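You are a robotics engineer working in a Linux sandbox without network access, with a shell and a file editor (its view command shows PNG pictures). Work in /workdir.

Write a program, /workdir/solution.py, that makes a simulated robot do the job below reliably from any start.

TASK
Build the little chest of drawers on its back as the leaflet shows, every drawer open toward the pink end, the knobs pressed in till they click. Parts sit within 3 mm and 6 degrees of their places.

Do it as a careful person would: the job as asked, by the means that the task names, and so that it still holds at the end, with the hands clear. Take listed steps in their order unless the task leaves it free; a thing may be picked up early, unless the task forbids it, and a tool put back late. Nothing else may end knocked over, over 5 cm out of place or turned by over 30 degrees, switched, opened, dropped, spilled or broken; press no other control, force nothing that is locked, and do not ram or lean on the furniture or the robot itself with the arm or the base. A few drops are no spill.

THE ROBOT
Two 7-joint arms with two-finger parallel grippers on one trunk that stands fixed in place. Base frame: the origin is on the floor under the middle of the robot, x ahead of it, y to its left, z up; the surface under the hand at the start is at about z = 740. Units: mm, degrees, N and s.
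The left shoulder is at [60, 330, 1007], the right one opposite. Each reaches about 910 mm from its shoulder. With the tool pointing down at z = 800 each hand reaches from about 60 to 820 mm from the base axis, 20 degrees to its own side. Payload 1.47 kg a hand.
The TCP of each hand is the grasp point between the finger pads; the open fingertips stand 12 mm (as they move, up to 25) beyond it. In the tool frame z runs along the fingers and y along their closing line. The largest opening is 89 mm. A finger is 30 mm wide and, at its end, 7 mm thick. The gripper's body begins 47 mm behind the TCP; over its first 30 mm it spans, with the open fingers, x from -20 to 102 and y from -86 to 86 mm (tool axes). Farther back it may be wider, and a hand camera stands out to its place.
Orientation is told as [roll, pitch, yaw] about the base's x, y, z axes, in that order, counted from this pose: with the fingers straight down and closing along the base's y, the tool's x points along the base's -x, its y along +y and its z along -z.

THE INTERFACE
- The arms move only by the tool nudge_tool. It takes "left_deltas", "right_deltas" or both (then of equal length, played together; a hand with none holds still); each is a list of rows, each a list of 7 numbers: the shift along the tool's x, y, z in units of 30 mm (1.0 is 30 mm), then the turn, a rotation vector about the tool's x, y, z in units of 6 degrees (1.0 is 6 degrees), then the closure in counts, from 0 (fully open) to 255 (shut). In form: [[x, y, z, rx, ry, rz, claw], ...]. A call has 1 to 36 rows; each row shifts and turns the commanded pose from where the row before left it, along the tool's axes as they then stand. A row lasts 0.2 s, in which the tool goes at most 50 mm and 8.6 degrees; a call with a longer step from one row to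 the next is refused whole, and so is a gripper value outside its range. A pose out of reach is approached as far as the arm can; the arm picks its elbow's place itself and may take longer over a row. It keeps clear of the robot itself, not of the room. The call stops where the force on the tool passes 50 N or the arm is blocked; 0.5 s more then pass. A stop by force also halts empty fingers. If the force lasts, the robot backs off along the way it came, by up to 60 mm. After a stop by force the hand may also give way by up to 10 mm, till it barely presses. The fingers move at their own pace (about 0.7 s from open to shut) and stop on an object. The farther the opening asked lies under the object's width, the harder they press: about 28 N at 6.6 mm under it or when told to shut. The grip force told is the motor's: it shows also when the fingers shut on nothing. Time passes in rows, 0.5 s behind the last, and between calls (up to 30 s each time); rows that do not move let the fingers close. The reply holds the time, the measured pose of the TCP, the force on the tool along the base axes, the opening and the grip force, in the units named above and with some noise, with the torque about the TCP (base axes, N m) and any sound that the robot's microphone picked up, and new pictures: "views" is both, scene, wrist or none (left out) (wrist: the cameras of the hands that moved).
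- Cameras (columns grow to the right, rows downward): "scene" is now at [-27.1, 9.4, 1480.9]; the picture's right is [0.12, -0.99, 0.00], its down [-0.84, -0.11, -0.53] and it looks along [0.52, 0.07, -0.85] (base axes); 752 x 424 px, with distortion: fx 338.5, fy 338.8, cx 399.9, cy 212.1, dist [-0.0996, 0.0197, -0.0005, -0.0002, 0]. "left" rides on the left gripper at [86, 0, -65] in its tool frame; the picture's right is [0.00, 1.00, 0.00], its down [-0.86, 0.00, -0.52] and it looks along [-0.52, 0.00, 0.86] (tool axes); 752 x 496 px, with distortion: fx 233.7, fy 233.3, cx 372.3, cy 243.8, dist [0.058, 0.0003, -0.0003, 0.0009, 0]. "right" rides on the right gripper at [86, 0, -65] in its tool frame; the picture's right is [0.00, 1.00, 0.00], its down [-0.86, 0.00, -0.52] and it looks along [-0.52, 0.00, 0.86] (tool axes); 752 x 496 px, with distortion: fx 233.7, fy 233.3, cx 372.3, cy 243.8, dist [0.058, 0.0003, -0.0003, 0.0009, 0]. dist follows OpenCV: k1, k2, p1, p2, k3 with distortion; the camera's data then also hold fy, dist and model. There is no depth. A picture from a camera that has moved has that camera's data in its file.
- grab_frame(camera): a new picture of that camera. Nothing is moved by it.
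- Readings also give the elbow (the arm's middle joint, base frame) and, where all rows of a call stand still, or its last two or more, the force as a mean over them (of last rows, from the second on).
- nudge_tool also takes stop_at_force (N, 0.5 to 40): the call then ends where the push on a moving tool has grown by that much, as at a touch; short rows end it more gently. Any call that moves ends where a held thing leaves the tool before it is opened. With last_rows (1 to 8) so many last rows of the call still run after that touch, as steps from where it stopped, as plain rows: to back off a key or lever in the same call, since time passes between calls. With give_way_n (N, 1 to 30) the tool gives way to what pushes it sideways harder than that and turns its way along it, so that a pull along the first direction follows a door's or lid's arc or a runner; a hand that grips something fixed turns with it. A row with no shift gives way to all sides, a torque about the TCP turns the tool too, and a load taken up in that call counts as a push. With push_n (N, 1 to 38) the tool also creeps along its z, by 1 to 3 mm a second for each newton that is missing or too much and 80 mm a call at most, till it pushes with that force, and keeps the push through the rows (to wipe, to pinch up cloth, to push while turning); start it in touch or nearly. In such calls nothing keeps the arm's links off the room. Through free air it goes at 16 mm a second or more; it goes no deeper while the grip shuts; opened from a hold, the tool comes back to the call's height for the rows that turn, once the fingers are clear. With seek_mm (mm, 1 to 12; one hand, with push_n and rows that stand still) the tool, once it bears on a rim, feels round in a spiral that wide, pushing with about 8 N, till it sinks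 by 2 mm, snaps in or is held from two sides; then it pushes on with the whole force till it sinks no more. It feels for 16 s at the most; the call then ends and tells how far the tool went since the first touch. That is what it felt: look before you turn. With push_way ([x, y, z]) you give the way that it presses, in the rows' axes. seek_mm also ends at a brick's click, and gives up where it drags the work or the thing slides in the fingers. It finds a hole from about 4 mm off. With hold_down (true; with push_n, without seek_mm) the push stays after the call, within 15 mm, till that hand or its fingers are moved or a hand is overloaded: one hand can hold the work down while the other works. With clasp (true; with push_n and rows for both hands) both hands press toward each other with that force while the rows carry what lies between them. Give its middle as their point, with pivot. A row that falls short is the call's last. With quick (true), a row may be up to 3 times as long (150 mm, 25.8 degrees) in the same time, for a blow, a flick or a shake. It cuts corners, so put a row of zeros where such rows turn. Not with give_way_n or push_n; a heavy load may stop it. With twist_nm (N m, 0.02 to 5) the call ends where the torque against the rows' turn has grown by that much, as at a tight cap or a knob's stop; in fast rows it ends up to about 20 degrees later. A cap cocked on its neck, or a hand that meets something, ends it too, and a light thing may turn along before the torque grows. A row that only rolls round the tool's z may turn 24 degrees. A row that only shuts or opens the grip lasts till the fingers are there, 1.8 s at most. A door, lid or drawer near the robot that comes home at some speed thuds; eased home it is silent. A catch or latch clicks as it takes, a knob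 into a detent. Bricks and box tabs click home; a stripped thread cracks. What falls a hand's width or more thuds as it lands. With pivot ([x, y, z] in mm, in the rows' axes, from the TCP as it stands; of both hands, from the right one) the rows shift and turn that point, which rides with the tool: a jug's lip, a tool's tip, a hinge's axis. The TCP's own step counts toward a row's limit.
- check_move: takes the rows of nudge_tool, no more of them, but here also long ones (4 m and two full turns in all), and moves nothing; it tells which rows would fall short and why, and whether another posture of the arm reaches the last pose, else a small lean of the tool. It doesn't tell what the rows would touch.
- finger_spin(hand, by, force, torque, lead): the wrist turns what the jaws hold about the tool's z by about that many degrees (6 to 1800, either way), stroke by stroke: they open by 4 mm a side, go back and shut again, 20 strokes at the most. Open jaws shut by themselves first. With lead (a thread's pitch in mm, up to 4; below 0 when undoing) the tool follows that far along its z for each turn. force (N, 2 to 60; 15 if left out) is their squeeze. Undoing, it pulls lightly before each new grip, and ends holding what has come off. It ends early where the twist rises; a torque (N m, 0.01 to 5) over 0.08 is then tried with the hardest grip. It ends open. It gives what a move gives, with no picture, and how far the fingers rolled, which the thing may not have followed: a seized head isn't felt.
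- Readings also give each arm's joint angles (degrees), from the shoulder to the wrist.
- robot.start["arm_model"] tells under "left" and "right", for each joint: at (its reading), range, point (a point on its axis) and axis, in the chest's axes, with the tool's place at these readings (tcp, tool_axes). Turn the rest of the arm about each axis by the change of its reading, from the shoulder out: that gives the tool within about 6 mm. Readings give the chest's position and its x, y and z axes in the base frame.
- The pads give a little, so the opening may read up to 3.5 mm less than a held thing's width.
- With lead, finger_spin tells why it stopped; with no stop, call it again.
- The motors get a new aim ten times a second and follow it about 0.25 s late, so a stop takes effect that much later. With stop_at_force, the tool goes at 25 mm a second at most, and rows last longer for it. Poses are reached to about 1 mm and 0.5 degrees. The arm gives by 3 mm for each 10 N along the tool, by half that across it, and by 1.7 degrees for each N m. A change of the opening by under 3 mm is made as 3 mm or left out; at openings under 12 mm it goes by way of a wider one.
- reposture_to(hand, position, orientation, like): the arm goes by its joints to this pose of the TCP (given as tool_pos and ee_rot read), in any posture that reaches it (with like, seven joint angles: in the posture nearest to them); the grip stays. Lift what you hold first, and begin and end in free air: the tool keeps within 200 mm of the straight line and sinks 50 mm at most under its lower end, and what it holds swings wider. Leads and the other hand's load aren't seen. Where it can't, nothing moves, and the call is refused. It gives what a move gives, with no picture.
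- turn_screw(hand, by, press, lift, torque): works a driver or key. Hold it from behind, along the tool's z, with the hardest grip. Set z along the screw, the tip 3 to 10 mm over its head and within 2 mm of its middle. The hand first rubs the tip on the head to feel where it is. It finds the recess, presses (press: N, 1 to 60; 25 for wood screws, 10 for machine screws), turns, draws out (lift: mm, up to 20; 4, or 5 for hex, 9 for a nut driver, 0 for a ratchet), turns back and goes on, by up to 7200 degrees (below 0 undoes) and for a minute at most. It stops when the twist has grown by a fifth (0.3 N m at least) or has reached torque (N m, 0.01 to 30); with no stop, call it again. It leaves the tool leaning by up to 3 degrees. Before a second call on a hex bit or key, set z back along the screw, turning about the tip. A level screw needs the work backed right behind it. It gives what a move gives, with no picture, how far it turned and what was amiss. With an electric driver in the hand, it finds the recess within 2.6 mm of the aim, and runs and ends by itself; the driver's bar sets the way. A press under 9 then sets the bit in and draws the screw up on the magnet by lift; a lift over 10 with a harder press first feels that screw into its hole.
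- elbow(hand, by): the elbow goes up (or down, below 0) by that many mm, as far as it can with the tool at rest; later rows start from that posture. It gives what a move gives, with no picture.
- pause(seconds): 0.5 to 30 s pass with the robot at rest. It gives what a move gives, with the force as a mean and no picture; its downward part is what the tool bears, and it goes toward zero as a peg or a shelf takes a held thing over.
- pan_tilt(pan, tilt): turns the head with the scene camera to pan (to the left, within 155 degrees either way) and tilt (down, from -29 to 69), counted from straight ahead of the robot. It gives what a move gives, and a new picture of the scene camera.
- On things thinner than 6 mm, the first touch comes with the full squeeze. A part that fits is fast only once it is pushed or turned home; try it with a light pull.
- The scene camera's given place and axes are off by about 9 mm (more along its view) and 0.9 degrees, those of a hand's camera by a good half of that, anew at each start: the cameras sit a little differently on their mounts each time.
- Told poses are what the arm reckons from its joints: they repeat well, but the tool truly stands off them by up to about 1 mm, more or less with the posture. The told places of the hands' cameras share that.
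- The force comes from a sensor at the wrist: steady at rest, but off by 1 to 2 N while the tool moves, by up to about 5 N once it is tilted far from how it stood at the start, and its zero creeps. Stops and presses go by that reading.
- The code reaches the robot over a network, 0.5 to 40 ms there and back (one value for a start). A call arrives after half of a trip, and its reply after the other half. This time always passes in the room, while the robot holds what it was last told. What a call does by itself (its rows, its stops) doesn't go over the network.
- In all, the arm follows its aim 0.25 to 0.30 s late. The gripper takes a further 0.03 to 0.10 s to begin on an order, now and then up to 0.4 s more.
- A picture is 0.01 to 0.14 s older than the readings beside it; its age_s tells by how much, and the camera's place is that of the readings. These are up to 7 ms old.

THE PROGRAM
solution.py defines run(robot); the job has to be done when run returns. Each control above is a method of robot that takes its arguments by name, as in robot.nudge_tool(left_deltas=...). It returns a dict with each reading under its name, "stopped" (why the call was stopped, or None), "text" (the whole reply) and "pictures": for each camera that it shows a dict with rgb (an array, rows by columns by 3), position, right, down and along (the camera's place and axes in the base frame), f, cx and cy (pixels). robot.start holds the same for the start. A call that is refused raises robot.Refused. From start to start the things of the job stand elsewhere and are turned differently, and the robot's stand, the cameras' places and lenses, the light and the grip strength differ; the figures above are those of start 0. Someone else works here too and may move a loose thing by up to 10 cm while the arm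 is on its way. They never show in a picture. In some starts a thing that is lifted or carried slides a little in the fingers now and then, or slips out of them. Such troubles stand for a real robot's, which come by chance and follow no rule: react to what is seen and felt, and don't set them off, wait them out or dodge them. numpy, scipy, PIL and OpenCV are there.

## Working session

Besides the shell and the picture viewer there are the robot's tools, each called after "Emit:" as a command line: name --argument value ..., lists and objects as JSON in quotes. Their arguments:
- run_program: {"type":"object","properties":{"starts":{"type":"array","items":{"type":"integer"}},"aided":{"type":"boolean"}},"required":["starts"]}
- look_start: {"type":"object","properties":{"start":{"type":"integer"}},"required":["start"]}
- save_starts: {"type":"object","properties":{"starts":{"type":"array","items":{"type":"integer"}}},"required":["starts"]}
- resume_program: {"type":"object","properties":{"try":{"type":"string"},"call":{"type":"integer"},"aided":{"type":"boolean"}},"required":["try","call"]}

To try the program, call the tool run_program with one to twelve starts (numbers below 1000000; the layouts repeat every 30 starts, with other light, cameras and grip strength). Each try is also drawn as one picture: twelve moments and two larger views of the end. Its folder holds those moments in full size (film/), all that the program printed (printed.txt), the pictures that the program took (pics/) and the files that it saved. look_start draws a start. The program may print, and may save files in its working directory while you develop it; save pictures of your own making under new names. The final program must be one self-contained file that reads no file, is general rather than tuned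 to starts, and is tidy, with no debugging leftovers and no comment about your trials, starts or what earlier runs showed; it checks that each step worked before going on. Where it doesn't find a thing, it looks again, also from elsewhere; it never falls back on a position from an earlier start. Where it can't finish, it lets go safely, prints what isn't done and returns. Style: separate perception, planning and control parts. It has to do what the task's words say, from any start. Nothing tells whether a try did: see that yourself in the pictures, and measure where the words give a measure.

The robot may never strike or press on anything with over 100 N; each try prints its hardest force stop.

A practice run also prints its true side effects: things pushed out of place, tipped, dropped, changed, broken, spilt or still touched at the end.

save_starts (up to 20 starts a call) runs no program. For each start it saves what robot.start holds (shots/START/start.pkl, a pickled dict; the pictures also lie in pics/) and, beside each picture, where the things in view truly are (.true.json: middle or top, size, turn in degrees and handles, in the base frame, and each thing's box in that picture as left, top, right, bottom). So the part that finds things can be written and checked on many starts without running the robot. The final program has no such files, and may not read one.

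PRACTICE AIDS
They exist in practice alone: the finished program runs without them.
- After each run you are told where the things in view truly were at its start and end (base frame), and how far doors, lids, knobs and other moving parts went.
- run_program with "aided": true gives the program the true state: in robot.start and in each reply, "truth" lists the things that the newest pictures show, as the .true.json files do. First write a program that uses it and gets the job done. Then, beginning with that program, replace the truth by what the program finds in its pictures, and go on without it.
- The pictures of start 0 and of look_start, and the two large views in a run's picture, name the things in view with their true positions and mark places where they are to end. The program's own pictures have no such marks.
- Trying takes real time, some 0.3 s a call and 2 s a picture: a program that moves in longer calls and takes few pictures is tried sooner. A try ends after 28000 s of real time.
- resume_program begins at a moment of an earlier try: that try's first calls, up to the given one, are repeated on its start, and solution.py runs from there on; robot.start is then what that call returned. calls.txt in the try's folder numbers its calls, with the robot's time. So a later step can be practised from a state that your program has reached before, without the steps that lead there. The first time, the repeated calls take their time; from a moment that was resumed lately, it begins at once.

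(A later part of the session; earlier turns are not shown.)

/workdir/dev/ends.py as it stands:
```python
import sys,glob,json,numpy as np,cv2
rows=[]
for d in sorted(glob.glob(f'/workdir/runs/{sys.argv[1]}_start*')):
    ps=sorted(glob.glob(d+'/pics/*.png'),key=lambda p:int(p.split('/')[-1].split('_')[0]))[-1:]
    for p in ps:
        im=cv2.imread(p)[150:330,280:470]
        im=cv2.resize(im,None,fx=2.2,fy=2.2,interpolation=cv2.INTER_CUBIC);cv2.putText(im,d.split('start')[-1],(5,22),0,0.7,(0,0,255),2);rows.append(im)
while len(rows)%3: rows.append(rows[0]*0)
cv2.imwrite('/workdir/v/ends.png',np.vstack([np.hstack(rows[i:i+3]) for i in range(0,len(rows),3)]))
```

Emit:
run_program --starts '[172,173,174,175,176,177]'

```text
start 172: the program ran to its end; ended at 1187 s after 660 calls; force stops 0; side effects: none; picture: runs/067_start172/film.png
truly, at the start (base frame, mm): gold chest back middle [539.0, 204.0, 748.0], turned 102.0 degrees; blue chest sleeve middle [454.0, 377.0, 770.0], turned 177.0 degrees; two-slot divider middle [589.0, 400.0, 776.0], turned -90.0 degrees; one-slot divider middle [626.0, 400.0, 776.0], turned -90.0 degrees; one-slot divider middle [662.0, 400.0, 776.0], turned -90.0 degrees; pink little drawer middle [374.0, 106.0, 770.0], turned 110.0 degrees; pink little drawer middle [461.0, 60.0, 770.0], turned -63.0 degrees; white little drawer middle [395.0, -26.0, 770.0], turned -68.0 degrees; white little drawer middle [514.0, -38.0, 770.0], turned -99.0 degrees; teal little drawer middle [475.0, -135.0, 770.0], turned -73.0 degrees; teal little drawer middle [598.0, -27.0, 770.0], turned -113.0 degrees; drawer knob middle [784.0, -78.0, 747.0], turned 10.0 degrees; drawer knob middle [682.0, 212.0, 747.0], turned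 174.0 degrees; drawer knob middle [615.0, 33.0, 747.0], turned -72.0 degrees; drawer knob middle [661.0, 271.0, 747.0], turned 117.0 degrees; drawer knob middle [592.0, -146.0, 747.0], turned -12.0 degrees
truly, at the end (base frame, mm): gold chest back middle [543.0, 205.0, 748.0], turned 102.0 degrees; blue chest sleeve middle [543.0, 205.0, 773.0], turned 102.0 degrees; two-slot divider middle [543.0, 204.0, 773.0], turned -168.0 degrees; one-slot divider middle [523.0, 200.0, 773.0], turned -78.0 degrees; one-slot divider middle [564.0, 209.0, 773.0], turned 102.0 degrees; pink little drawer middle [592.0, 185.0, 773.0], turned 102.0 degrees; pink little drawer middle [580.0, 243.0, 773.0], turned 102.0 degrees; white little drawer middle [549.0, 175.0, 773.0], turned 102.0 degrees; white little drawer middle [537.0, 234.0, 773.0], turned 102.0 degrees; teal little drawer middle [495.0, 224.0, 773.0], turned 102.0 degrees; teal little drawer middle [507.0, 166.0, 773.0], turned 102.0 degrees; drawer knob middle [537.0, 234.0, 808.0], turned 157.0 degrees; drawer knob middle [549.0, 175.0, 808.0], turned -98.0 degrees; drawer knob middle [495.0, 224.0, 808.0], turned -131.0 degrees; drawer knob middle [580.0, 243.0, 808.0], turned -78.0 degrees; drawer knob middle [507.0, 166.0, 808.0], turned -63.0 degrees
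Setback: the pink drawer is not where it was
The chest is built.

start 173: the program ran to its end; ended at 970 s after 555 calls; force stops 0; side effects: none; picture: runs/067_start173/film.png
truly, at the start (base frame, mm): gold chest back middle [451.0, 122.0, 748.0], turned 61.0 degrees; blue chest sleeve middle [328.0, 342.0, 770.0], turned 64.0 degrees; two-slot divider middle [489.0, 300.0, 776.0], turned -90.0 degrees; one-slot divider middle [526.0, 300.0, 776.0], turned -90.0 degrees; one-slot divider middle [562.0, 300.0, 776.0], turned -90.0 degrees; pink little drawer middle [305.0, 81.0, 770.0], turned -87.0 degrees; pink little drawer middle [413.0, -26.0, 770.0], turned -112.0 degrees; white little drawer middle [298.0, -70.0, 770.0], turned -79.0 degrees; white little drawer middle [423.0, -115.0, 770.0], turned -143.0 degrees; teal little drawer middle [266.0, -164.0, 770.0], turned -124.0 degrees; teal little drawer middle [366.0, -223.0, 770.0], turned -61.0 degrees; drawer knob middle [469.0, -209.0, 747.0], turned -65.0 degrees; drawer knob middle [490.0, -86.0, 747.0], turned 154.0 degrees; drawer knob middle [594.0, 28.0, 747.0], turned -75.0 degrees; drawer knob middle [508.0, -191.0, 747.0], turned 37.0 degrees; drawer knob middle [352.0, -12.0, 747.0], turned 91.0 degrees
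truly, at the end (base frame, mm): gold chest back middle [454.0, 124.0, 748.0], turned 61.0 degrees; blue chest sleeve middle [454.0, 124.0, 773.0], turned 61.0 degrees; two-slot divider middle [454.0, 124.0, 773.0], turned -29.0 degrees; one-slot divider middle [473.0, 113.0, 773.0], turned -119.0 degrees; one-slot divider middle [436.0, 135.0, 773.0], turned 61.0 degrees; pink little drawer middle [478.0, 78.0, 773.0], turned 61.0 degrees; pink little drawer middle [507.0, 128.0, 773.0], turned 61.0 degrees; white little drawer middle [440.0, 97.0, 773.0], turned 61.0 degrees; white little drawer middle [470.0, 149.0, 773.0], turned 61.0 degrees; teal little drawer middle [402.0, 119.0, 773.0], turned 61.0 degrees; teal little drawer middle [431.0, 171.0, 773.0], turned 61.0 degrees; drawer knob middle [431.0, 171.0, 808.0], turned -173.0 degrees; drawer knob middle [440.0, 97.0, 808.0], turned -85.0 degrees; drawer knob middle [402.0, 119.0, 808.0], turned -70.0 degrees; drawer knob middle [478.0, 78.0, 808.0], turned -97.0 degrees; drawer knob middle [507.0, 128.0, 808.0], turned -88.0 degrees
The chest is built.

start 174: the program ran to its end; ended at 1400 s after 726 calls; force stops 0; side effects: none; picture: runs/067_start174/film.png
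truly, at the start (base frame, mm): gold chest back middle [540.0, 118.0, 748.0], turned -18.0 degrees; blue chest sleeve middle [464.0, 305.0, 770.0], turned 167.0 degrees; two-slot divider middle [589.0, 300.0, 776.0], turned -90.0 degrees; one-slot divider middle [626.0, 300.0, 776.0], turned -90.0 degrees; one-slot divider middle [662.0, 300.0, 776.0], turned -90.0 degrees; pink little drawer middle [360.0, 26.0, 770.0], turned -94.0 degrees; pink little drawer middle [435.0, -17.0, 770.0], turned -86.0 degrees; white little drawer middle [526.0, -27.0, 770.0], turned -3.0 degrees; white little drawer middle [529.0, -131.0, 770.0], turned -106.0 degrees; teal little drawer middle [392.0, -171.0, 770.0], turned 135.0 degrees; teal little drawer middle [479.0, -213.0, 770.0], turned -72.0 degrees; drawer knob middle [593.0, -160.0, 747.0], turned 156.0 degrees; drawer knob middle [586.0, -210.0, 747.0], turned 139.0 degrees; drawer knob middle [613.0, -283.0, 747.0], turned -116.0 degrees; drawer knob middle [734.0, -139.0, 747.0], turned -139.0 degrees; drawer knob middle [610.0, -31.0, 747.0], turned 144.0 degrees
truly, at the end (base frame, mm): gold chest back middle [542.0, 119.0, 748.0], turned -17.0 degrees; blue chest sleeve middle [543.0, 119.0, 773.0], turned 163.0 degrees; two-slot divider middle [543.0, 119.0, 773.0], turned 73.0 degrees; one-slot divider middle [536.0, 99.0, 773.0], turned 163.0 degrees; one-slot divider middle [549.0, 140.0, 773.0], turned 163.0 degrees; pink little drawer middle [527.0, 170.0, 773.0], turned 163.0 degrees; pink little drawer middle [583.0, 152.0, 773.0], turned 163.0 degrees; white little drawer middle [515.0, 128.0, 773.0], turned 163.0 degrees; white little drawer middle [571.0, 110.0, 773.0], turned 162.0 degrees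; teal little drawer middle [502.0, 88.0, 773.0], turned 163.0 degrees; teal little drawer middle [558.0, 69.0, 773.0], turned 163.0 degrees; drawer knob middle [571.0, 110.0, 808.0], turned -72.0 degrees; drawer knob middle [502.0, 88.0, 808.0], turned 133.0 degrees; drawer knob middle [583.0, 152.0, 808.0], turned 164.0 degrees; drawer knob middle [527.0, 170.0, 808.0], turned 174.0 degrees; drawer knob middle [558.0, 69.0, 808.0], turned -125.0 degrees
Setback: the fingers met something on their way round the knob
Setback: no hand can bring the knob to its place
Setback: no hand can bring the knob to its place
Setback: no hand can bring the knob to its place
Setback: no hand can bring the knob to its place
Setback: no hand can bring the knob to its place
Setback: no hand can bring the knob to its place
Not built in: knob.

start 175: the program ran to its end; ended at 984 s after 565 calls; force stops 0; side effects: none; picture: runs/067_start175/film.png
truly, at the start (base frame, mm): gold chest back middle [383.0, 123.0, 748.0], turned -113.0 degrees; blue chest sleeve middle [361.0, 359.0, 770.0], turned 7.0 degrees; two-slot divider middle [489.0, 300.0, 776.0], turned -90.0 degrees; one-slot divider middle [526.0, 300.0, 776.0], turned -90.0 degrees; one-slot divider middle [562.0, 300.0, 776.0], turned -90.0 degrees; pink little drawer middle [360.0, -45.0, 770.0], turned -100.0 degrees; pink little drawer middle [435.0, -31.0, 770.0], turned -46.0 degrees; white little drawer middle [281.0, -35.0, 770.0], turned -68.0 degrees; white little drawer middle [341.0, -127.0, 770.0], turned -103.0 degrees; teal little drawer middle [290.0, -239.0, 770.0], turned -66.0 degrees; teal little drawer middle [368.0, -222.0, 770.0], turned 30.0 degrees; drawer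 knob middle [594.0, -106.0, 747.0], turned -58.0 degrees; drawer knob middle [654.0, -185.0, 747.0], turned -128.0 degrees; drawer knob middle [408.0, -152.0, 747.0], turned -97.0 degrees; drawer knob middle [700.0, -182.0, 747.0], turned 125.0 degrees; drawer knob middle [472.0, -158.0, 747.0], turned -160.0 degrees
truly, at the end (base frame, mm): gold chest back middle [384.0, 125.0, 748.0], turned -113.0 degrees; blue chest sleeve middle [384.0, 124.0, 773.0], turned 67.0 degrees; two-slot divider middle [384.0, 125.0, 773.0], turned -23.0 degrees; one-slot divider middle [404.0, 116.0, 773.0], turned -113.0 degrees; one-slot divider middle [365.0, 133.0, 773.0], turned -113.0 degrees; pink little drawer middle [412.0, 80.0, 773.0], turned 67.0 degrees; pink little drawer middle [435.0, 135.0, 773.0], turned 67.0 degrees; white little drawer middle [396.0, 152.0, 773.0], turned 66.0 degrees; white little drawer middle [372.0, 97.0, 773.0], turned 67.0 degrees; teal little drawer middle [357.0, 169.0, 773.0], turned 67.0 degrees; teal little drawer middle [332.0, 114.0, 773.0], turned 67.0 degrees; drawer knob middle [435.0, 135.0, 808.0], turned -64.0 degrees; drawer knob middle [412.0, 80.0, 808.0], turned -118.0 degrees; drawer knob middle [332.0, 114.0, 808.0], turned -67.0 degrees; drawer knob middle [372.0, 97.0, 808.0], turned -53.0 degrees; drawer knob middle [396.0, 152.0, 808.0], turned -113.0 degrees
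The chest is built.

start 176: the program ran to its end; ended at 1076 s after 619 calls; force stops 0; side effects: none; picture: runs/067_start176/film.png
truly, at the start (base frame, mm): gold chest back middle [493.0, 113.0, 748.0], turned 120.0 degrees; blue chest sleeve middle [390.0, 307.0, 770.0], turned -110.0 degrees; two-slot divider middle [539.0, 300.0, 776.0], turned -90.0 degrees; one-slot divider middle [576.0, 300.0, 776.0], turned -90.0 degrees; one-slot divider middle [612.0, 300.0, 776.0], turned -90.0 degrees; pink little drawer middle [356.0, -1.0, 770.0], turned 85.0 degrees; pink little drawer middle [447.0, -50.0, 770.0], turned -94.0 degrees; white little drawer middle [384.0, -136.0, 770.0], turned -43.0 degrees; white little drawer middle [458.0, -146.0, 770.0], turned -97.0 degrees; teal little drawer middle [350.0, -236.0, 770.0], turned 161.0 degrees; teal little drawer middle [462.0, -226.0, 770.0], turned -70.0 degrees; drawer knob middle [650.0, -285.0, 747.0], turned -63.0 degrees; drawer knob middle [543.0, -121.0, 747.0], turned 132.0 degrees; drawer knob middle [637.0, 19.0, 747.0], turned -102.0 degrees; drawer knob middle [505.0, -76.0, 747.0], turned -40.0 degrees; drawer knob middle [717.0, -228.0, 747.0], turned 74.0 degrees
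truly, at the end (base frame, mm): gold chest back middle [494.0, 113.0, 748.0], turned 120.0 degrees; blue chest sleeve middle [494.0, 113.0, 773.0], turned -60.0 degrees; two-slot divider middle [494.0, 113.0, 773.0], turned -150.0 degrees; one-slot divider middle [512.0, 124.0, 773.0], turned 120.0 degrees; one-slot divider middle [475.0, 102.0, 773.0], turned -60.0 degrees; pink little drawer middle [516.0, 161.0, 773.0], turned 120.0 degrees; pink little drawer middle [546.0, 109.0, 773.0], turned 120.0 degrees; white little drawer middle [510.0, 87.0, 773.0], turned 120.0 degrees; white little drawer middle [479.0, 139.0, 773.0], turned 120.0 degrees; teal little drawer middle [441.0, 117.0, 773.0], turned 120.0 degrees; teal little drawer middle [472.0, 66.0, 773.0], turned 119.0 degrees; drawer knob middle [441.0, 117.0, 808.0], turned -60.0 degrees; drawer knob middle [472.0, 66.0, 808.0], turned -88.0 degrees; drawer knob middle [510.0, 87.0, 808.0], turned -124.0 degrees; drawer knob middle [516.0, 161.0, 808.0], turned 149.0 degrees; drawer knob middle [479.0, 139.0, 808.0], turned 150.0 degrees
Setback: the left hand was stopped: stopped in row 4 (left hand): the held thing left the tool; the commanded pose is now the measured one
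The chest is built.

start 177: the program ran to its end; ended at 1097 s after 619 calls; force stops 0; side effects: none; picture: runs/067_start177/film.png
truly, at the start (base frame, mm): gold chest back middle [442.0, 102.0, 748.0], turned -91.0 degrees; blue chest sleeve middle [318.0, 256.0, 770.0], turned -90.0 degrees; two-slot divider middle [489.0, 300.0, 776.0], turned -90.0 degrees; one-slot divider middle [526.0, 300.0, 776.0], turned -90.0 degrees; one-slot divider middle [562.0, 300.0, 776.0], turned -90.0 degrees; pink little drawer middle [323.0, 26.0, 770.0], turned -92.0 degrees; pink little drawer middle [415.0, -64.0, 770.0], turned -44.0 degrees; white little drawer middle [321.0, -101.0, 770.0], turned -61.0 degrees; white little drawer middle [419.0, -140.0, 770.0], turned 163.0 degrees; teal little drawer middle [348.0, -257.0, 770.0], turned -111.0 degrees; teal little drawer middle [420.0, -211.0, 770.0], turned -88.0 degrees; drawer knob middle [644.0, -242.0, 747.0], turned 53.0 degrees; drawer knob middle [573.0, 71.0, 747.0], turned 31.0 degrees; drawer knob middle [512.0, -269.0, 747.0], turned -154.0 degrees; drawer knob middle [512.0, -158.0, 747.0], turned 116.0 degrees; drawer knob middle [469.0, -249.0, 747.0], turned 57.0 degrees
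truly, at the end (base frame, mm): gold chest back middle [444.0, 104.0, 748.0], turned -91.0 degrees; blue chest sleeve middle [444.0, 104.0, 773.0], turned -91.0 degrees; two-slot divider middle [444.0, 103.0, 773.0], turned -1.0 degrees; one-slot divider middle [465.0, 103.0, 773.0], turned -91.0 degrees; one-slot divider middle [423.0, 104.0, 773.0], turned 89.0 degrees; pink little drawer middle [487.0, 74.0, 773.0], turned 90.0 degrees; pink little drawer middle [488.0, 132.0, 773.0], turned 89.0 degrees; white little drawer middle [444.0, 134.0, 773.0], turned 89.0 degrees; white little drawer middle [444.0, 74.0, 773.0], turned 89.0 degrees; teal little drawer middle [402.0, 133.0, 773.0], turned 89.0 degrees; teal little drawer middle [400.0, 75.0, 773.0], turned 89.0 degrees; drawer knob middle [400.0, 75.0, 808.0], turned 119.0 degrees; drawer knob middle [487.0, 74.0, 808.0], turned -81.0 degrees; drawer knob middle [444.0, 134.0, 808.0], turned 134.0 degrees; drawer knob middle [444.0, 74.0, 808.0], turned -110.0 degrees; drawer knob middle [402.0, 133.0, 808.0], turned 176.0 degrees
Setback: the pink drawer is not where it was
Setback: the teal drawer is not where it was
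The chest is built.
```

```bash
cd /workdir && md5sum solution.py && ls runs | tail -14 && cat runs/067_start174/printed.txt | tail -40 && python3 dev/ends.py 066 && cp v/ends.png v/ends066.png && python3 dev/ends.py 067 && cp v/ends.png v/ends067.png
```

```text
61d378728266dc28fb525d377c7f92df  solution.py
064_start164
065_start164
066_start166
066_start167
066_start168
066_start169
066_start170
066_start171
067_start172
067_start173
067_start174
067_start175
067_start176
067_start177
Setback: the fingers met something on their way round the knob
Setback: no hand can bring the knob to its place
Setback: no hand can bring the knob to its place
Setback: no hand can bring the knob to its place
Setback: no hand can bring the knob to its place
Setback: no hand can bring the knob to its place
Setback: no hand can bring the knob to its place
Not built in: knob.
```

View /workdir/v/ends066.png

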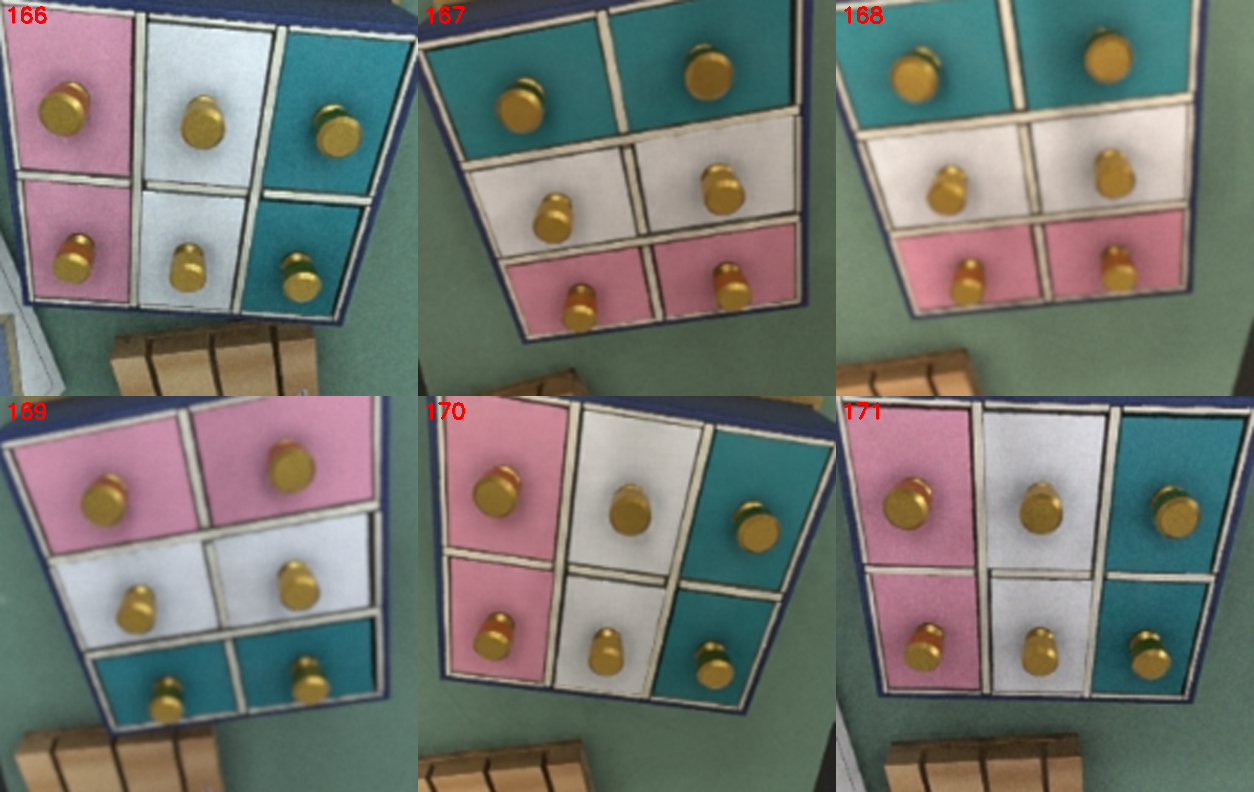

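View /workdir/v/ends067.png

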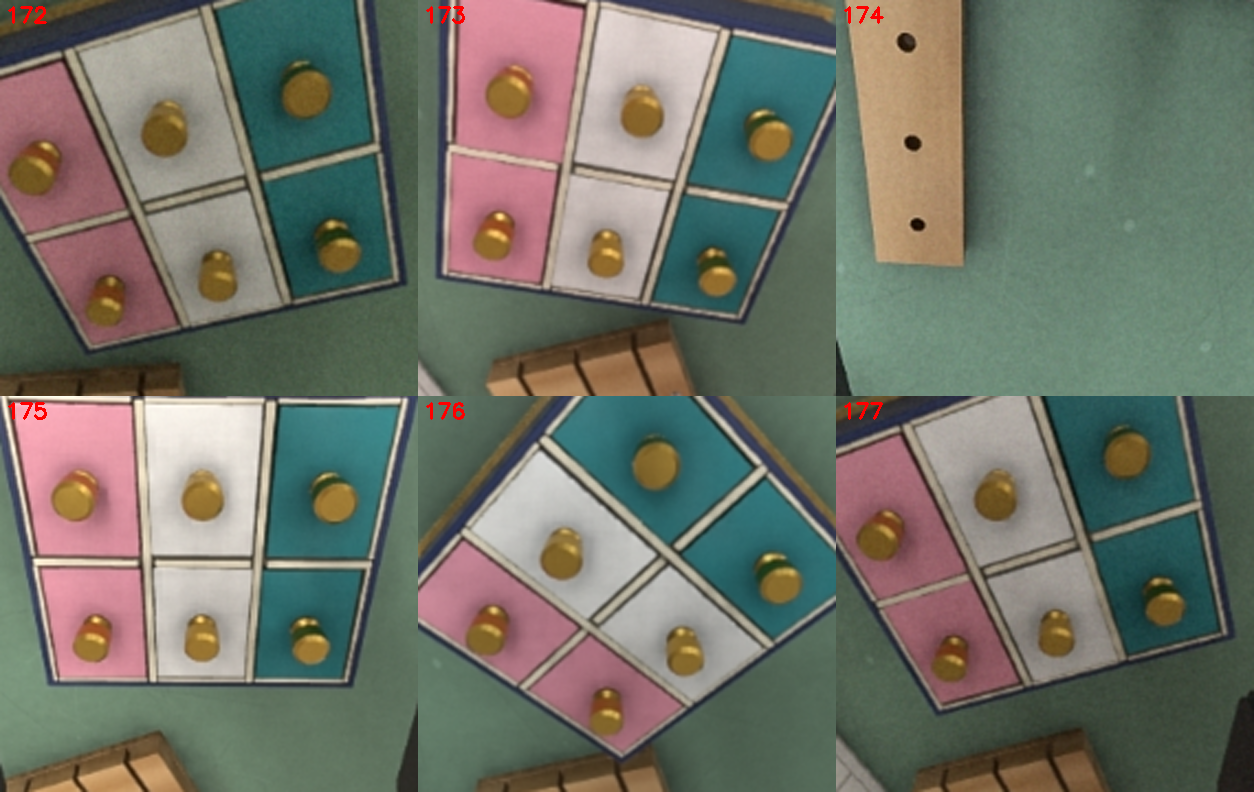

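View /workdir/runs/067_start174/film.png

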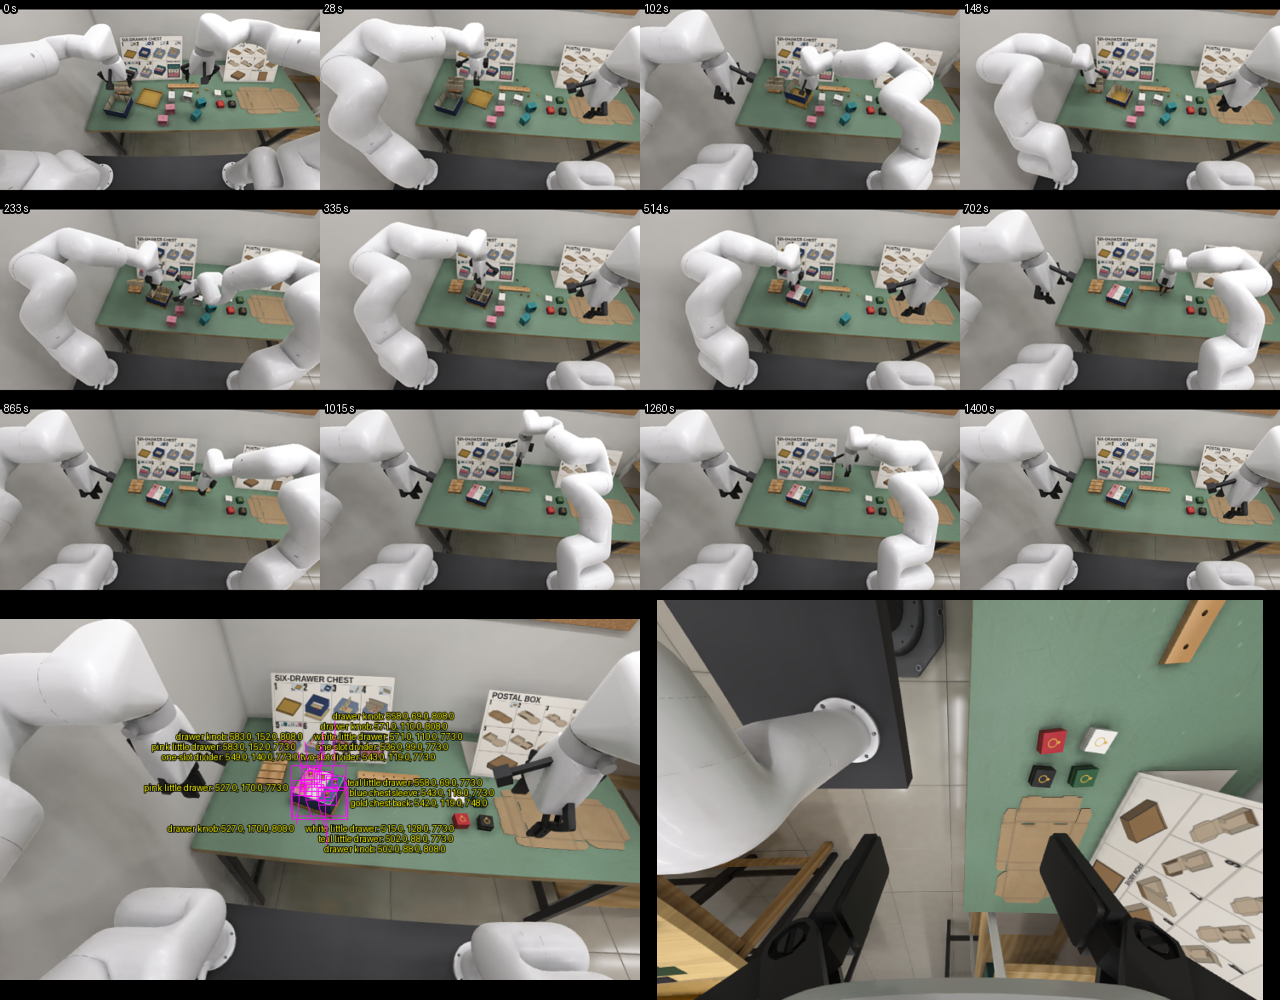

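```bash
cd /workdir && ls runs/067_start174 runs/067_start174/pics | tail -60; cat dev/raw.py; tail -60 runs/067_start174/calls.txt | cut -c1-200
```

```text
655_right.json
655_right.png
664_right.json
664_right.png
666_right.json
666_right.png
670_right.json
670_right.png
675_right.json
675_right.png
688_right.json
688_right.png
691_right.json
691_right.png
695_right.json
695_right.png
701_right.json
701_right.png
704_right.json
704_right.png
708_right.json
708_right.png
711_right.json
711_right.png
715_right.json
715_right.png
720_right.json
720_right.png
723_right.json
723_right.png
728_right.json
728_right.png
731_right.json
731_right.png
735_right.json
735_right.png
740_right.json
740_right.png
743_right.json
743_right.png
747_right.json
747_right.png
750_right.json
750_right.png
754_right.json
754_right.png
760_right.json
760_right.png
763_right.json
763_right.png
767_right.json
767_right.png
770_right.json
770_right.png
774_right.json
774_right.png
779_right.json
779_right.png
782_right.json
782_right.png
import sys,glob,numpy as np,cv2
run,ids=sys.argv[1],sys.argv[2].split(',');k=float(sys.argv[3]);b=[int(x) for x in sys.argv[4].split(',')] if len(sys.argv)>4 else [0,0,752,496];n=int(sys.argv[5]) if len(sys.argv)>5 else 2
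R=[]
for i in ids:
    im=cv2.imread(glob.glob(f'/workdir/runs/{run}/pics/{int(i):03d}_*.png')[0])[b[1]:b[3],b[0]:b[2]]
    im=cv2.resize(im,None,fx=k,fy=k,interpolation=cv2.INTER_CUBIC);cv2.putText(im,i,(5,22),0,0.7,(0,0,255),2);R.append(im)
while len(R)%n: R.append(R[0]*0)
cv2.imwrite('/workdir/v/a.png',np.vstack([np.hstack(R[i:i+n]) for i in range(0,len(R),n)]))
666 1260.1 s nudge_tool
667 1260.9 s nudge_tool
668 1262.0 s reposture_to
669 1262.7 s nudge_tool
670 1265.1 s reposture_to
671 1267.4 s reposture_to
672 1268.2 s nudge_tool
673 1270.5 s reposture_to
674 1272.8 s reposture_to
675 1275.1 s reposture_to
676 1275.8 s nudge_tool
677 1281.1 s reposture_to
678 1283.1 s reposture_to
679 1285.1 s reposture_to
680 1287.2 s reposture_to
681 1287.9 s nudge_tool
682 1290.6 s reposture_to
683 1293.1 s reposture_to
684 1293.9 s nudge_tool
685 1305.4 s nudge_tool
686 1306.2 s nudge_tool
687 1307.2 s reposture_to
688 1308.0 s nudge_tool
689 1310.4 s reposture_to
690 1312.7 s reposture_to
691 1313.5 s nudge_tool
692 1315.8 s reposture_to
693 1318.1 s reposture_to
694 1320.4 s reposture_to
695 1321.2 s nudge_tool
696 1326.8 s reposture_to
697 1328.8 s reposture_to
698 1330.9 s reposture_to
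699 1332.9 s reposture_to
700 1333.7 s nudge_tool
701 1336.3 s reposture_to
702 1338.8 s reposture_to
703 1339.6 s nudge_tool
704 1351.0 s nudge_tool
705 1351.8 s nudge_tool
706 1352.9 s reposture_to
707 1353.6 s nudge_tool
708 1356.0 s reposture_to
709 1358.3 s reposture_to
710 1359.1 s nudge_tool
711 1361.4 s reposture_to
712 1363.7 s reposture_to
713 1366.0 s reposture_to
714 1366.8 s nudge_tool
715 1372.2 s reposture_to
716 1374.2 s reposture_to
717 1376.2 s reposture_to
718 1378.3 s reposture_to
719 1379.0 s nudge_tool
720 1381.7 s reposture_to
721 1384.2 s reposture_to
722 1385.0 s nudge_tool
723 1396.2 s nudge_tool
724 1397.0 s nudge_tool
725 1399.5 s reposture_to
```

```bash
cd /workdir && ls runs/067_start174/pics/*.png | xargs -n1 basename | tr '\n' ' ' | sed 's/.png//g'; python3 dev/raw.py 067_start174 763,767,770,774,779,782 0.85 0,0,752,496 2
```

```text
000_left 000_right 000_scene 005_scene 008_left 012_left 016_left 019_left 022_left 028_right 031_right 033_right 037_right 040_right 042_right 047_right 050_right 060_right 063_right 072_right 077_left 081_left 085_left 087_left 104_left 105_right 107_left 108_right 117_left 127_left 130_left 135_left 137_left 147_left 148_right 151_left 152_right 161_left 165_left 167_left 177_left 178_right 181_left 182_right 191_left 195_left 198_left 203_left 205_left 214_left 216_left 224_left 231_right 233_right 242_right 244_right 252_right 256_right 258_right 266_right 268_right 277_right 282_left 284_left 293_left 295_left 303_left 315_left 318_left 327_left 329_left 338_left 343_right 345_right 352_right 354_right 362_right 374_left 377_left 381_right 383_right 385_right 388_right 390_right 393_right 395_right 399_right 401_right 410_right 412_right 422_right 424_right 432_right 434_right 444_right 446_right 456_right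 459_right 462_right 466_right 470_right 474_right 476_right 483_right 491_right 497_left 499_left 507_left 509_left 514_left 527_right 529_right 538_right 545_right 550_left 552_left 560_left 562_left 581_right 584_right 588_right 594_right 599_right 614_right 618_right 622_right 626_right 629_right 634_right 636_right 643_right 650_right 653_right 655_right 664_right 666_right 670_right 675_right 688_right 691_right 695_right 701_right 704_right 708_right 711_right 715_right 720_right 723_right 728_right 731_right 735_right 740_right 743_right 747_right 750_right 754_right 760_right 763_right 767_right 770_right 774_right 779_right 782_right 
```

View /workdir/v/a.png

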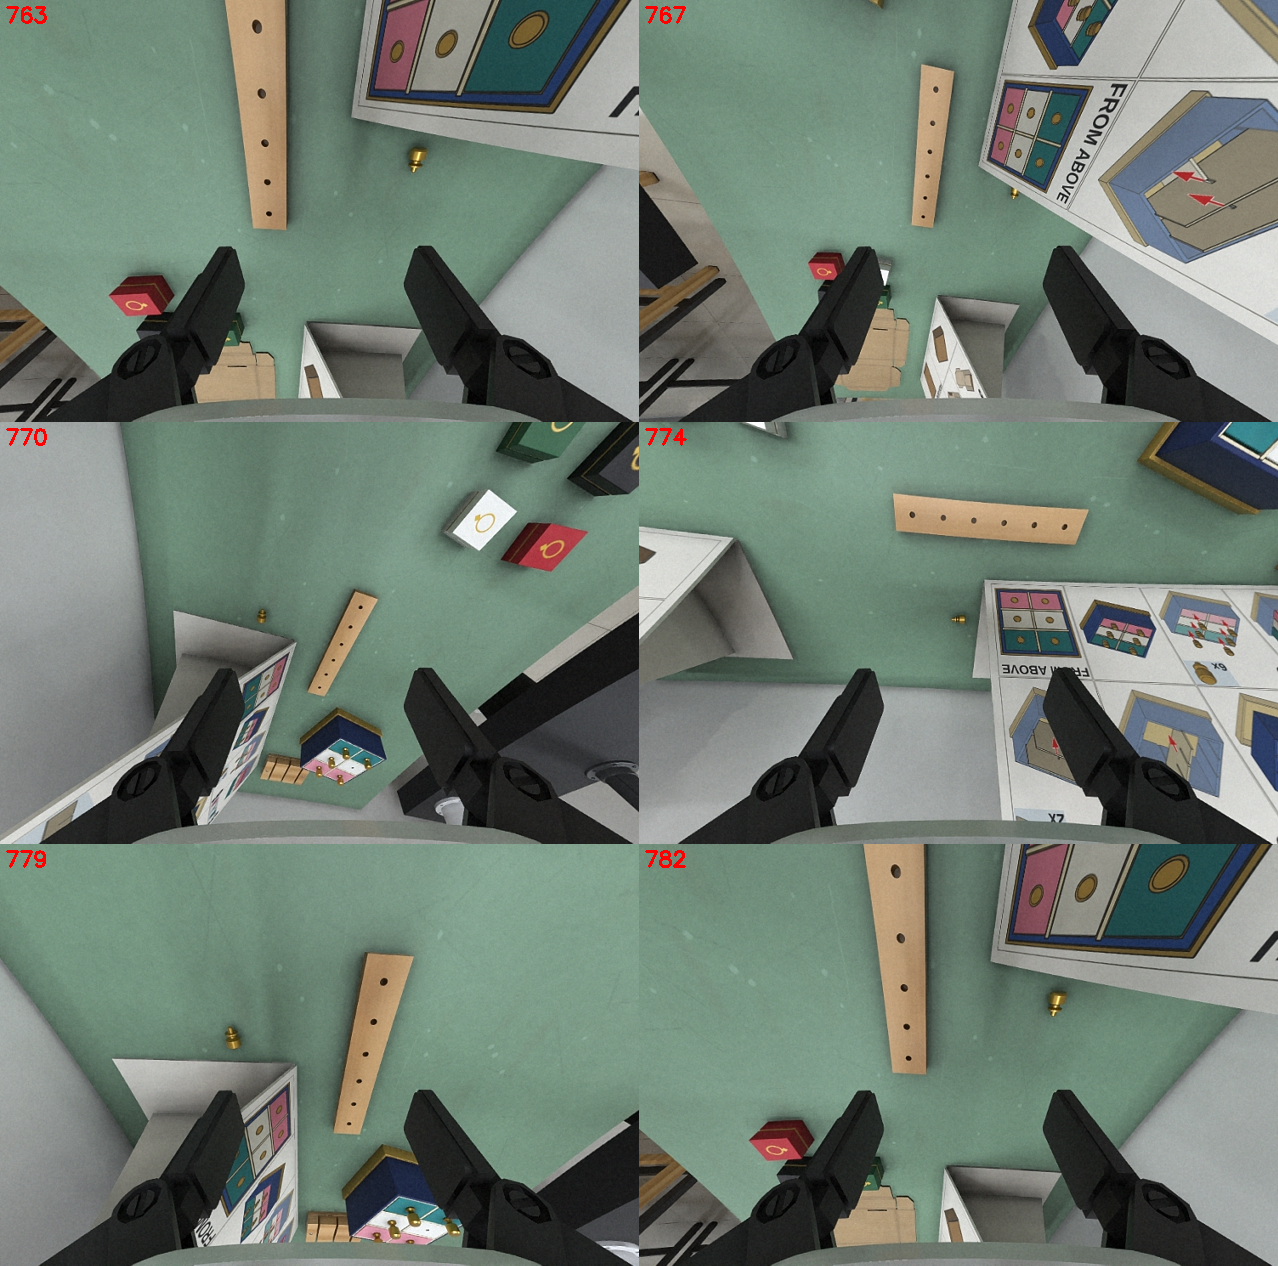

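```bash
cd /workdir && python3 dev/raw.py 067_start174 381,385,390,395,444,446,456,459,462 0.56 0,0,752,496 3; cp v/a.png v/b.png;  python3 dev/raw.py 067_start174 466,470,474,476,483,491,527,529,538 0.56 0,0,752,496 3
```

```text
(no output)
```

View /workdir/v/b.png

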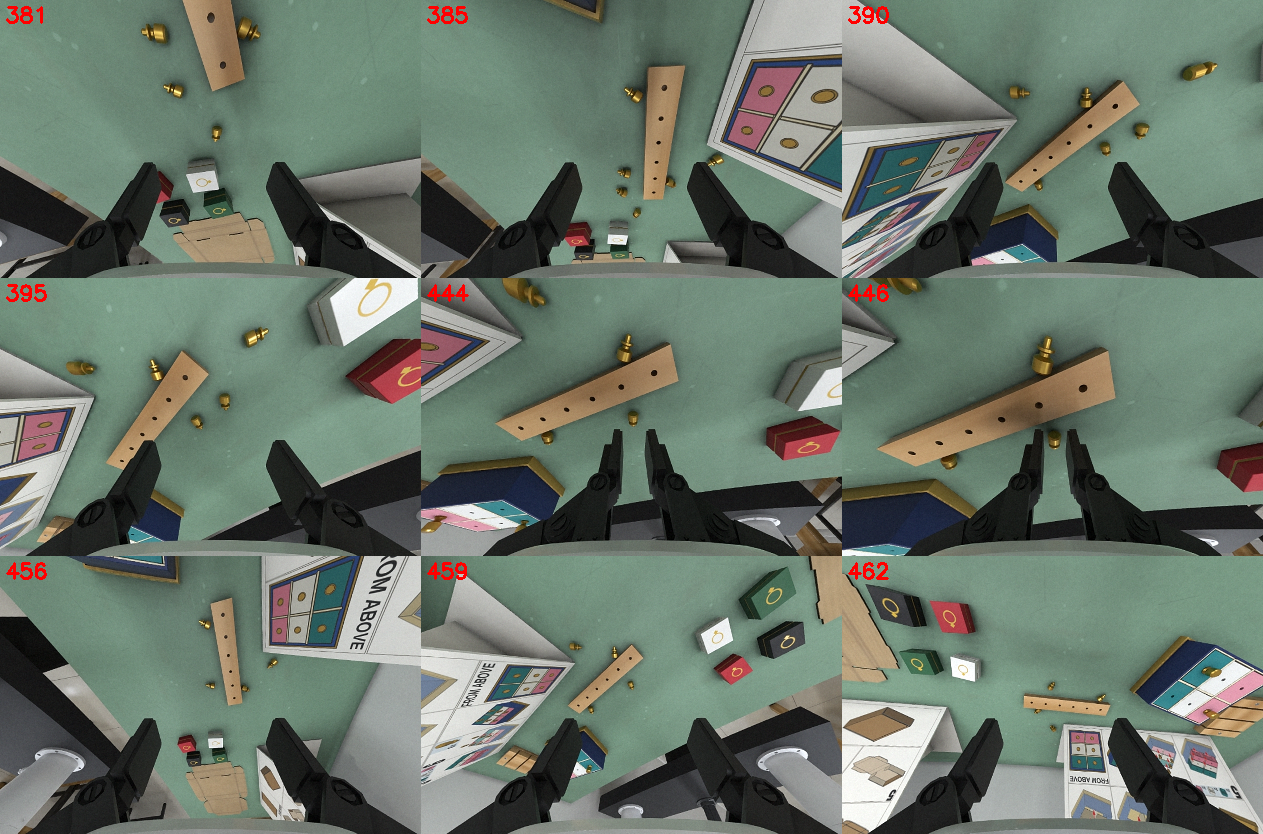

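View /workdir/v/a.png

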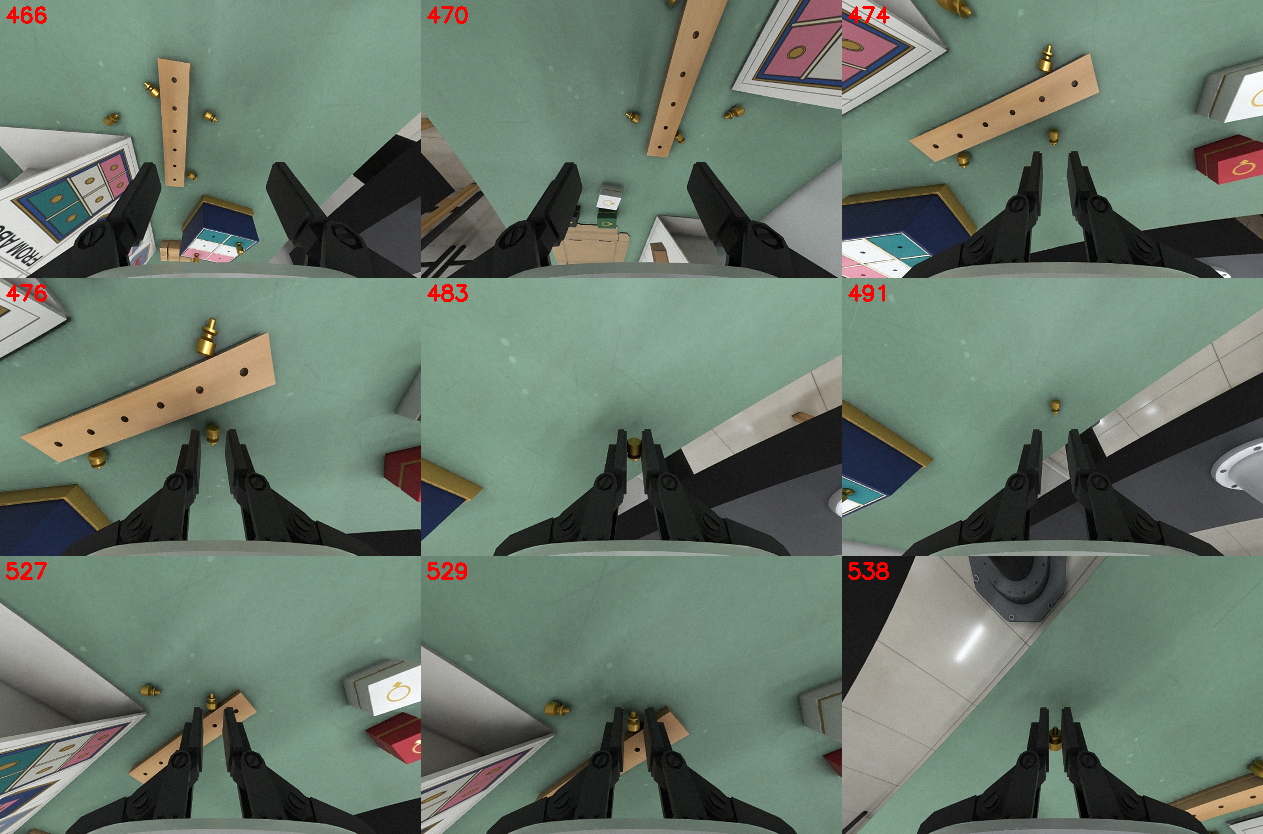

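```bash
cd /workdir && python3 dev/raw.py 067_start174 581,584,588,594,599,614,618,622,626 0.56 0,0,752,496 3; cp v/a.png v/b.png;  python3 dev/raw.py 067_start174 629,634,636,643,650,653,655,664,666 0.56 0,0,752,496 3; cat runs/067_start174/calls.txt | sed -n 520,620p | tr '\n' ';'; ls runs/067_start174; ls runs | grep -E "start(24|54|84|114|144|1044|1074)$"
```

```text
520 929.2 s reposture_to;521 931.8 s reposture_to;522 932.7 s nudge_tool;523 934.1 s nudge_tool;524 937.2 s nudge_tool;525 939.5 s nudge_tool;526 940.9 s nudge_tool;527 943.0 s reposture_to;528 944.4 s nudge_tool;529 945.1 s nudge_tool;530 947.1 s reposture_to;531 948.9 s reposture_to;532 949.7 s nudge_tool;533 951.9 s reposture_to;534 954.0 s reposture_to;535 956.0 s reposture_to;536 956.8 s nudge_tool;537 963.7 s reposture_to;538 965.9 s reposture_to;539 968.0 s reposture_to;540 970.1 s reposture_to;541 970.8 s nudge_tool;542 972.7 s reposture_to;543 974.5 s reposture_to;544 976.3 s reposture_to;545 978.0 s reposture_to;546 978.8 s nudge_tool;547 988.9 s reposture_to;548 991.3 s reposture_to;549 993.9 s reposture_to;550 995.6 s reposture_to;551 997.8 s nudge_tool;552 999.1 s nudge_tool;553 1002.3 s nudge_tool;554 1005.4 s nudge_tool;555 1006.7 s nudge_tool;556 1007.7 s reposture_to;557 1009.9 s reposture_to;558 1012.2 s reposture_to;559 1012.9 s reposture_to;560 1014.3 s nudge_tool;561 1015.0 s nudge_tool;562 1017.0 s reposture_to;563 1018.8 s reposture_to;564 1019.6 s nudge_tool;565 1021.8 s reposture_to;566 1023.9 s reposture_to;567 1026.0 s reposture_to;568 1026.7 s nudge_tool;569 1032.9 s reposture_to;570 1035.3 s reposture_to;571 1037.7 s reposture_to;572 1038.5 s nudge_tool;573 1041.1 s reposture_to;574 1043.6 s reposture_to;575 1044.4 s nudge_tool;576 1075.6 s reposture_to;577 1077.5 s reposture_to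;578 1078.6 s nudge_tool;579 1079.4 s nudge_tool;580 1080.9 s nudge_tool;581 1081.6 s nudge_tool;582 1082.5 s nudge_tool;583 1084.5 s nudge_tool;584 1086.0 s nudge_tool;585 1087.5 s nudge_tool;586 1088.9 s nudge_tool;587 1091.8 s reposture_to;588 1092.5 s nudge_tool;589 1093.3 s nudge_tool;590 1095.1 s nudge_tool;591 1097.0 s nudge_tool;592 1097.9 s nudge_tool;593 1099.5 s nudge_tool;594 1100.6 s nudge_tool;595 1101.4 s nudge_tool;596 1105.8 s reposture_to;597 1107.1 s nudge_tool;598 1107.8 s nudge_tool;599 1109.3 s nudge_tool;600 1110.0 s nudge_tool;601 1110.9 s nudge_tool;602 1112.7 s nudge_tool;603 1113.8 s nudge_tool;604 1115.4 s nudge_tool;605 1116.8 s nudge_tool;606 1119.0 s reposture_to;607 1121.0 s reposture_to;608 1123.1 s reposture_to;609 1123.9 s nudge_tool;610 1125.4 s nudge_tool;611 1126.2 s nudge_tool;612 1127.7 s nudge_tool;613 1130.0 s nudge_tool;614 1131.1 s nudge_tool;615 1131.9 s nudge_tool;616 1133.5 s nudge_tool;617 1135.6 s nudge_tool;618 1136.8 s nudge_tool;619 1137.5 s nudge_tool;620 1139.0 s nudge_tool;calls.txt
film
film.png
pics
printed.txt
solution.py
042_start24
044_start24
054_start114
056_start114
057_start144
```

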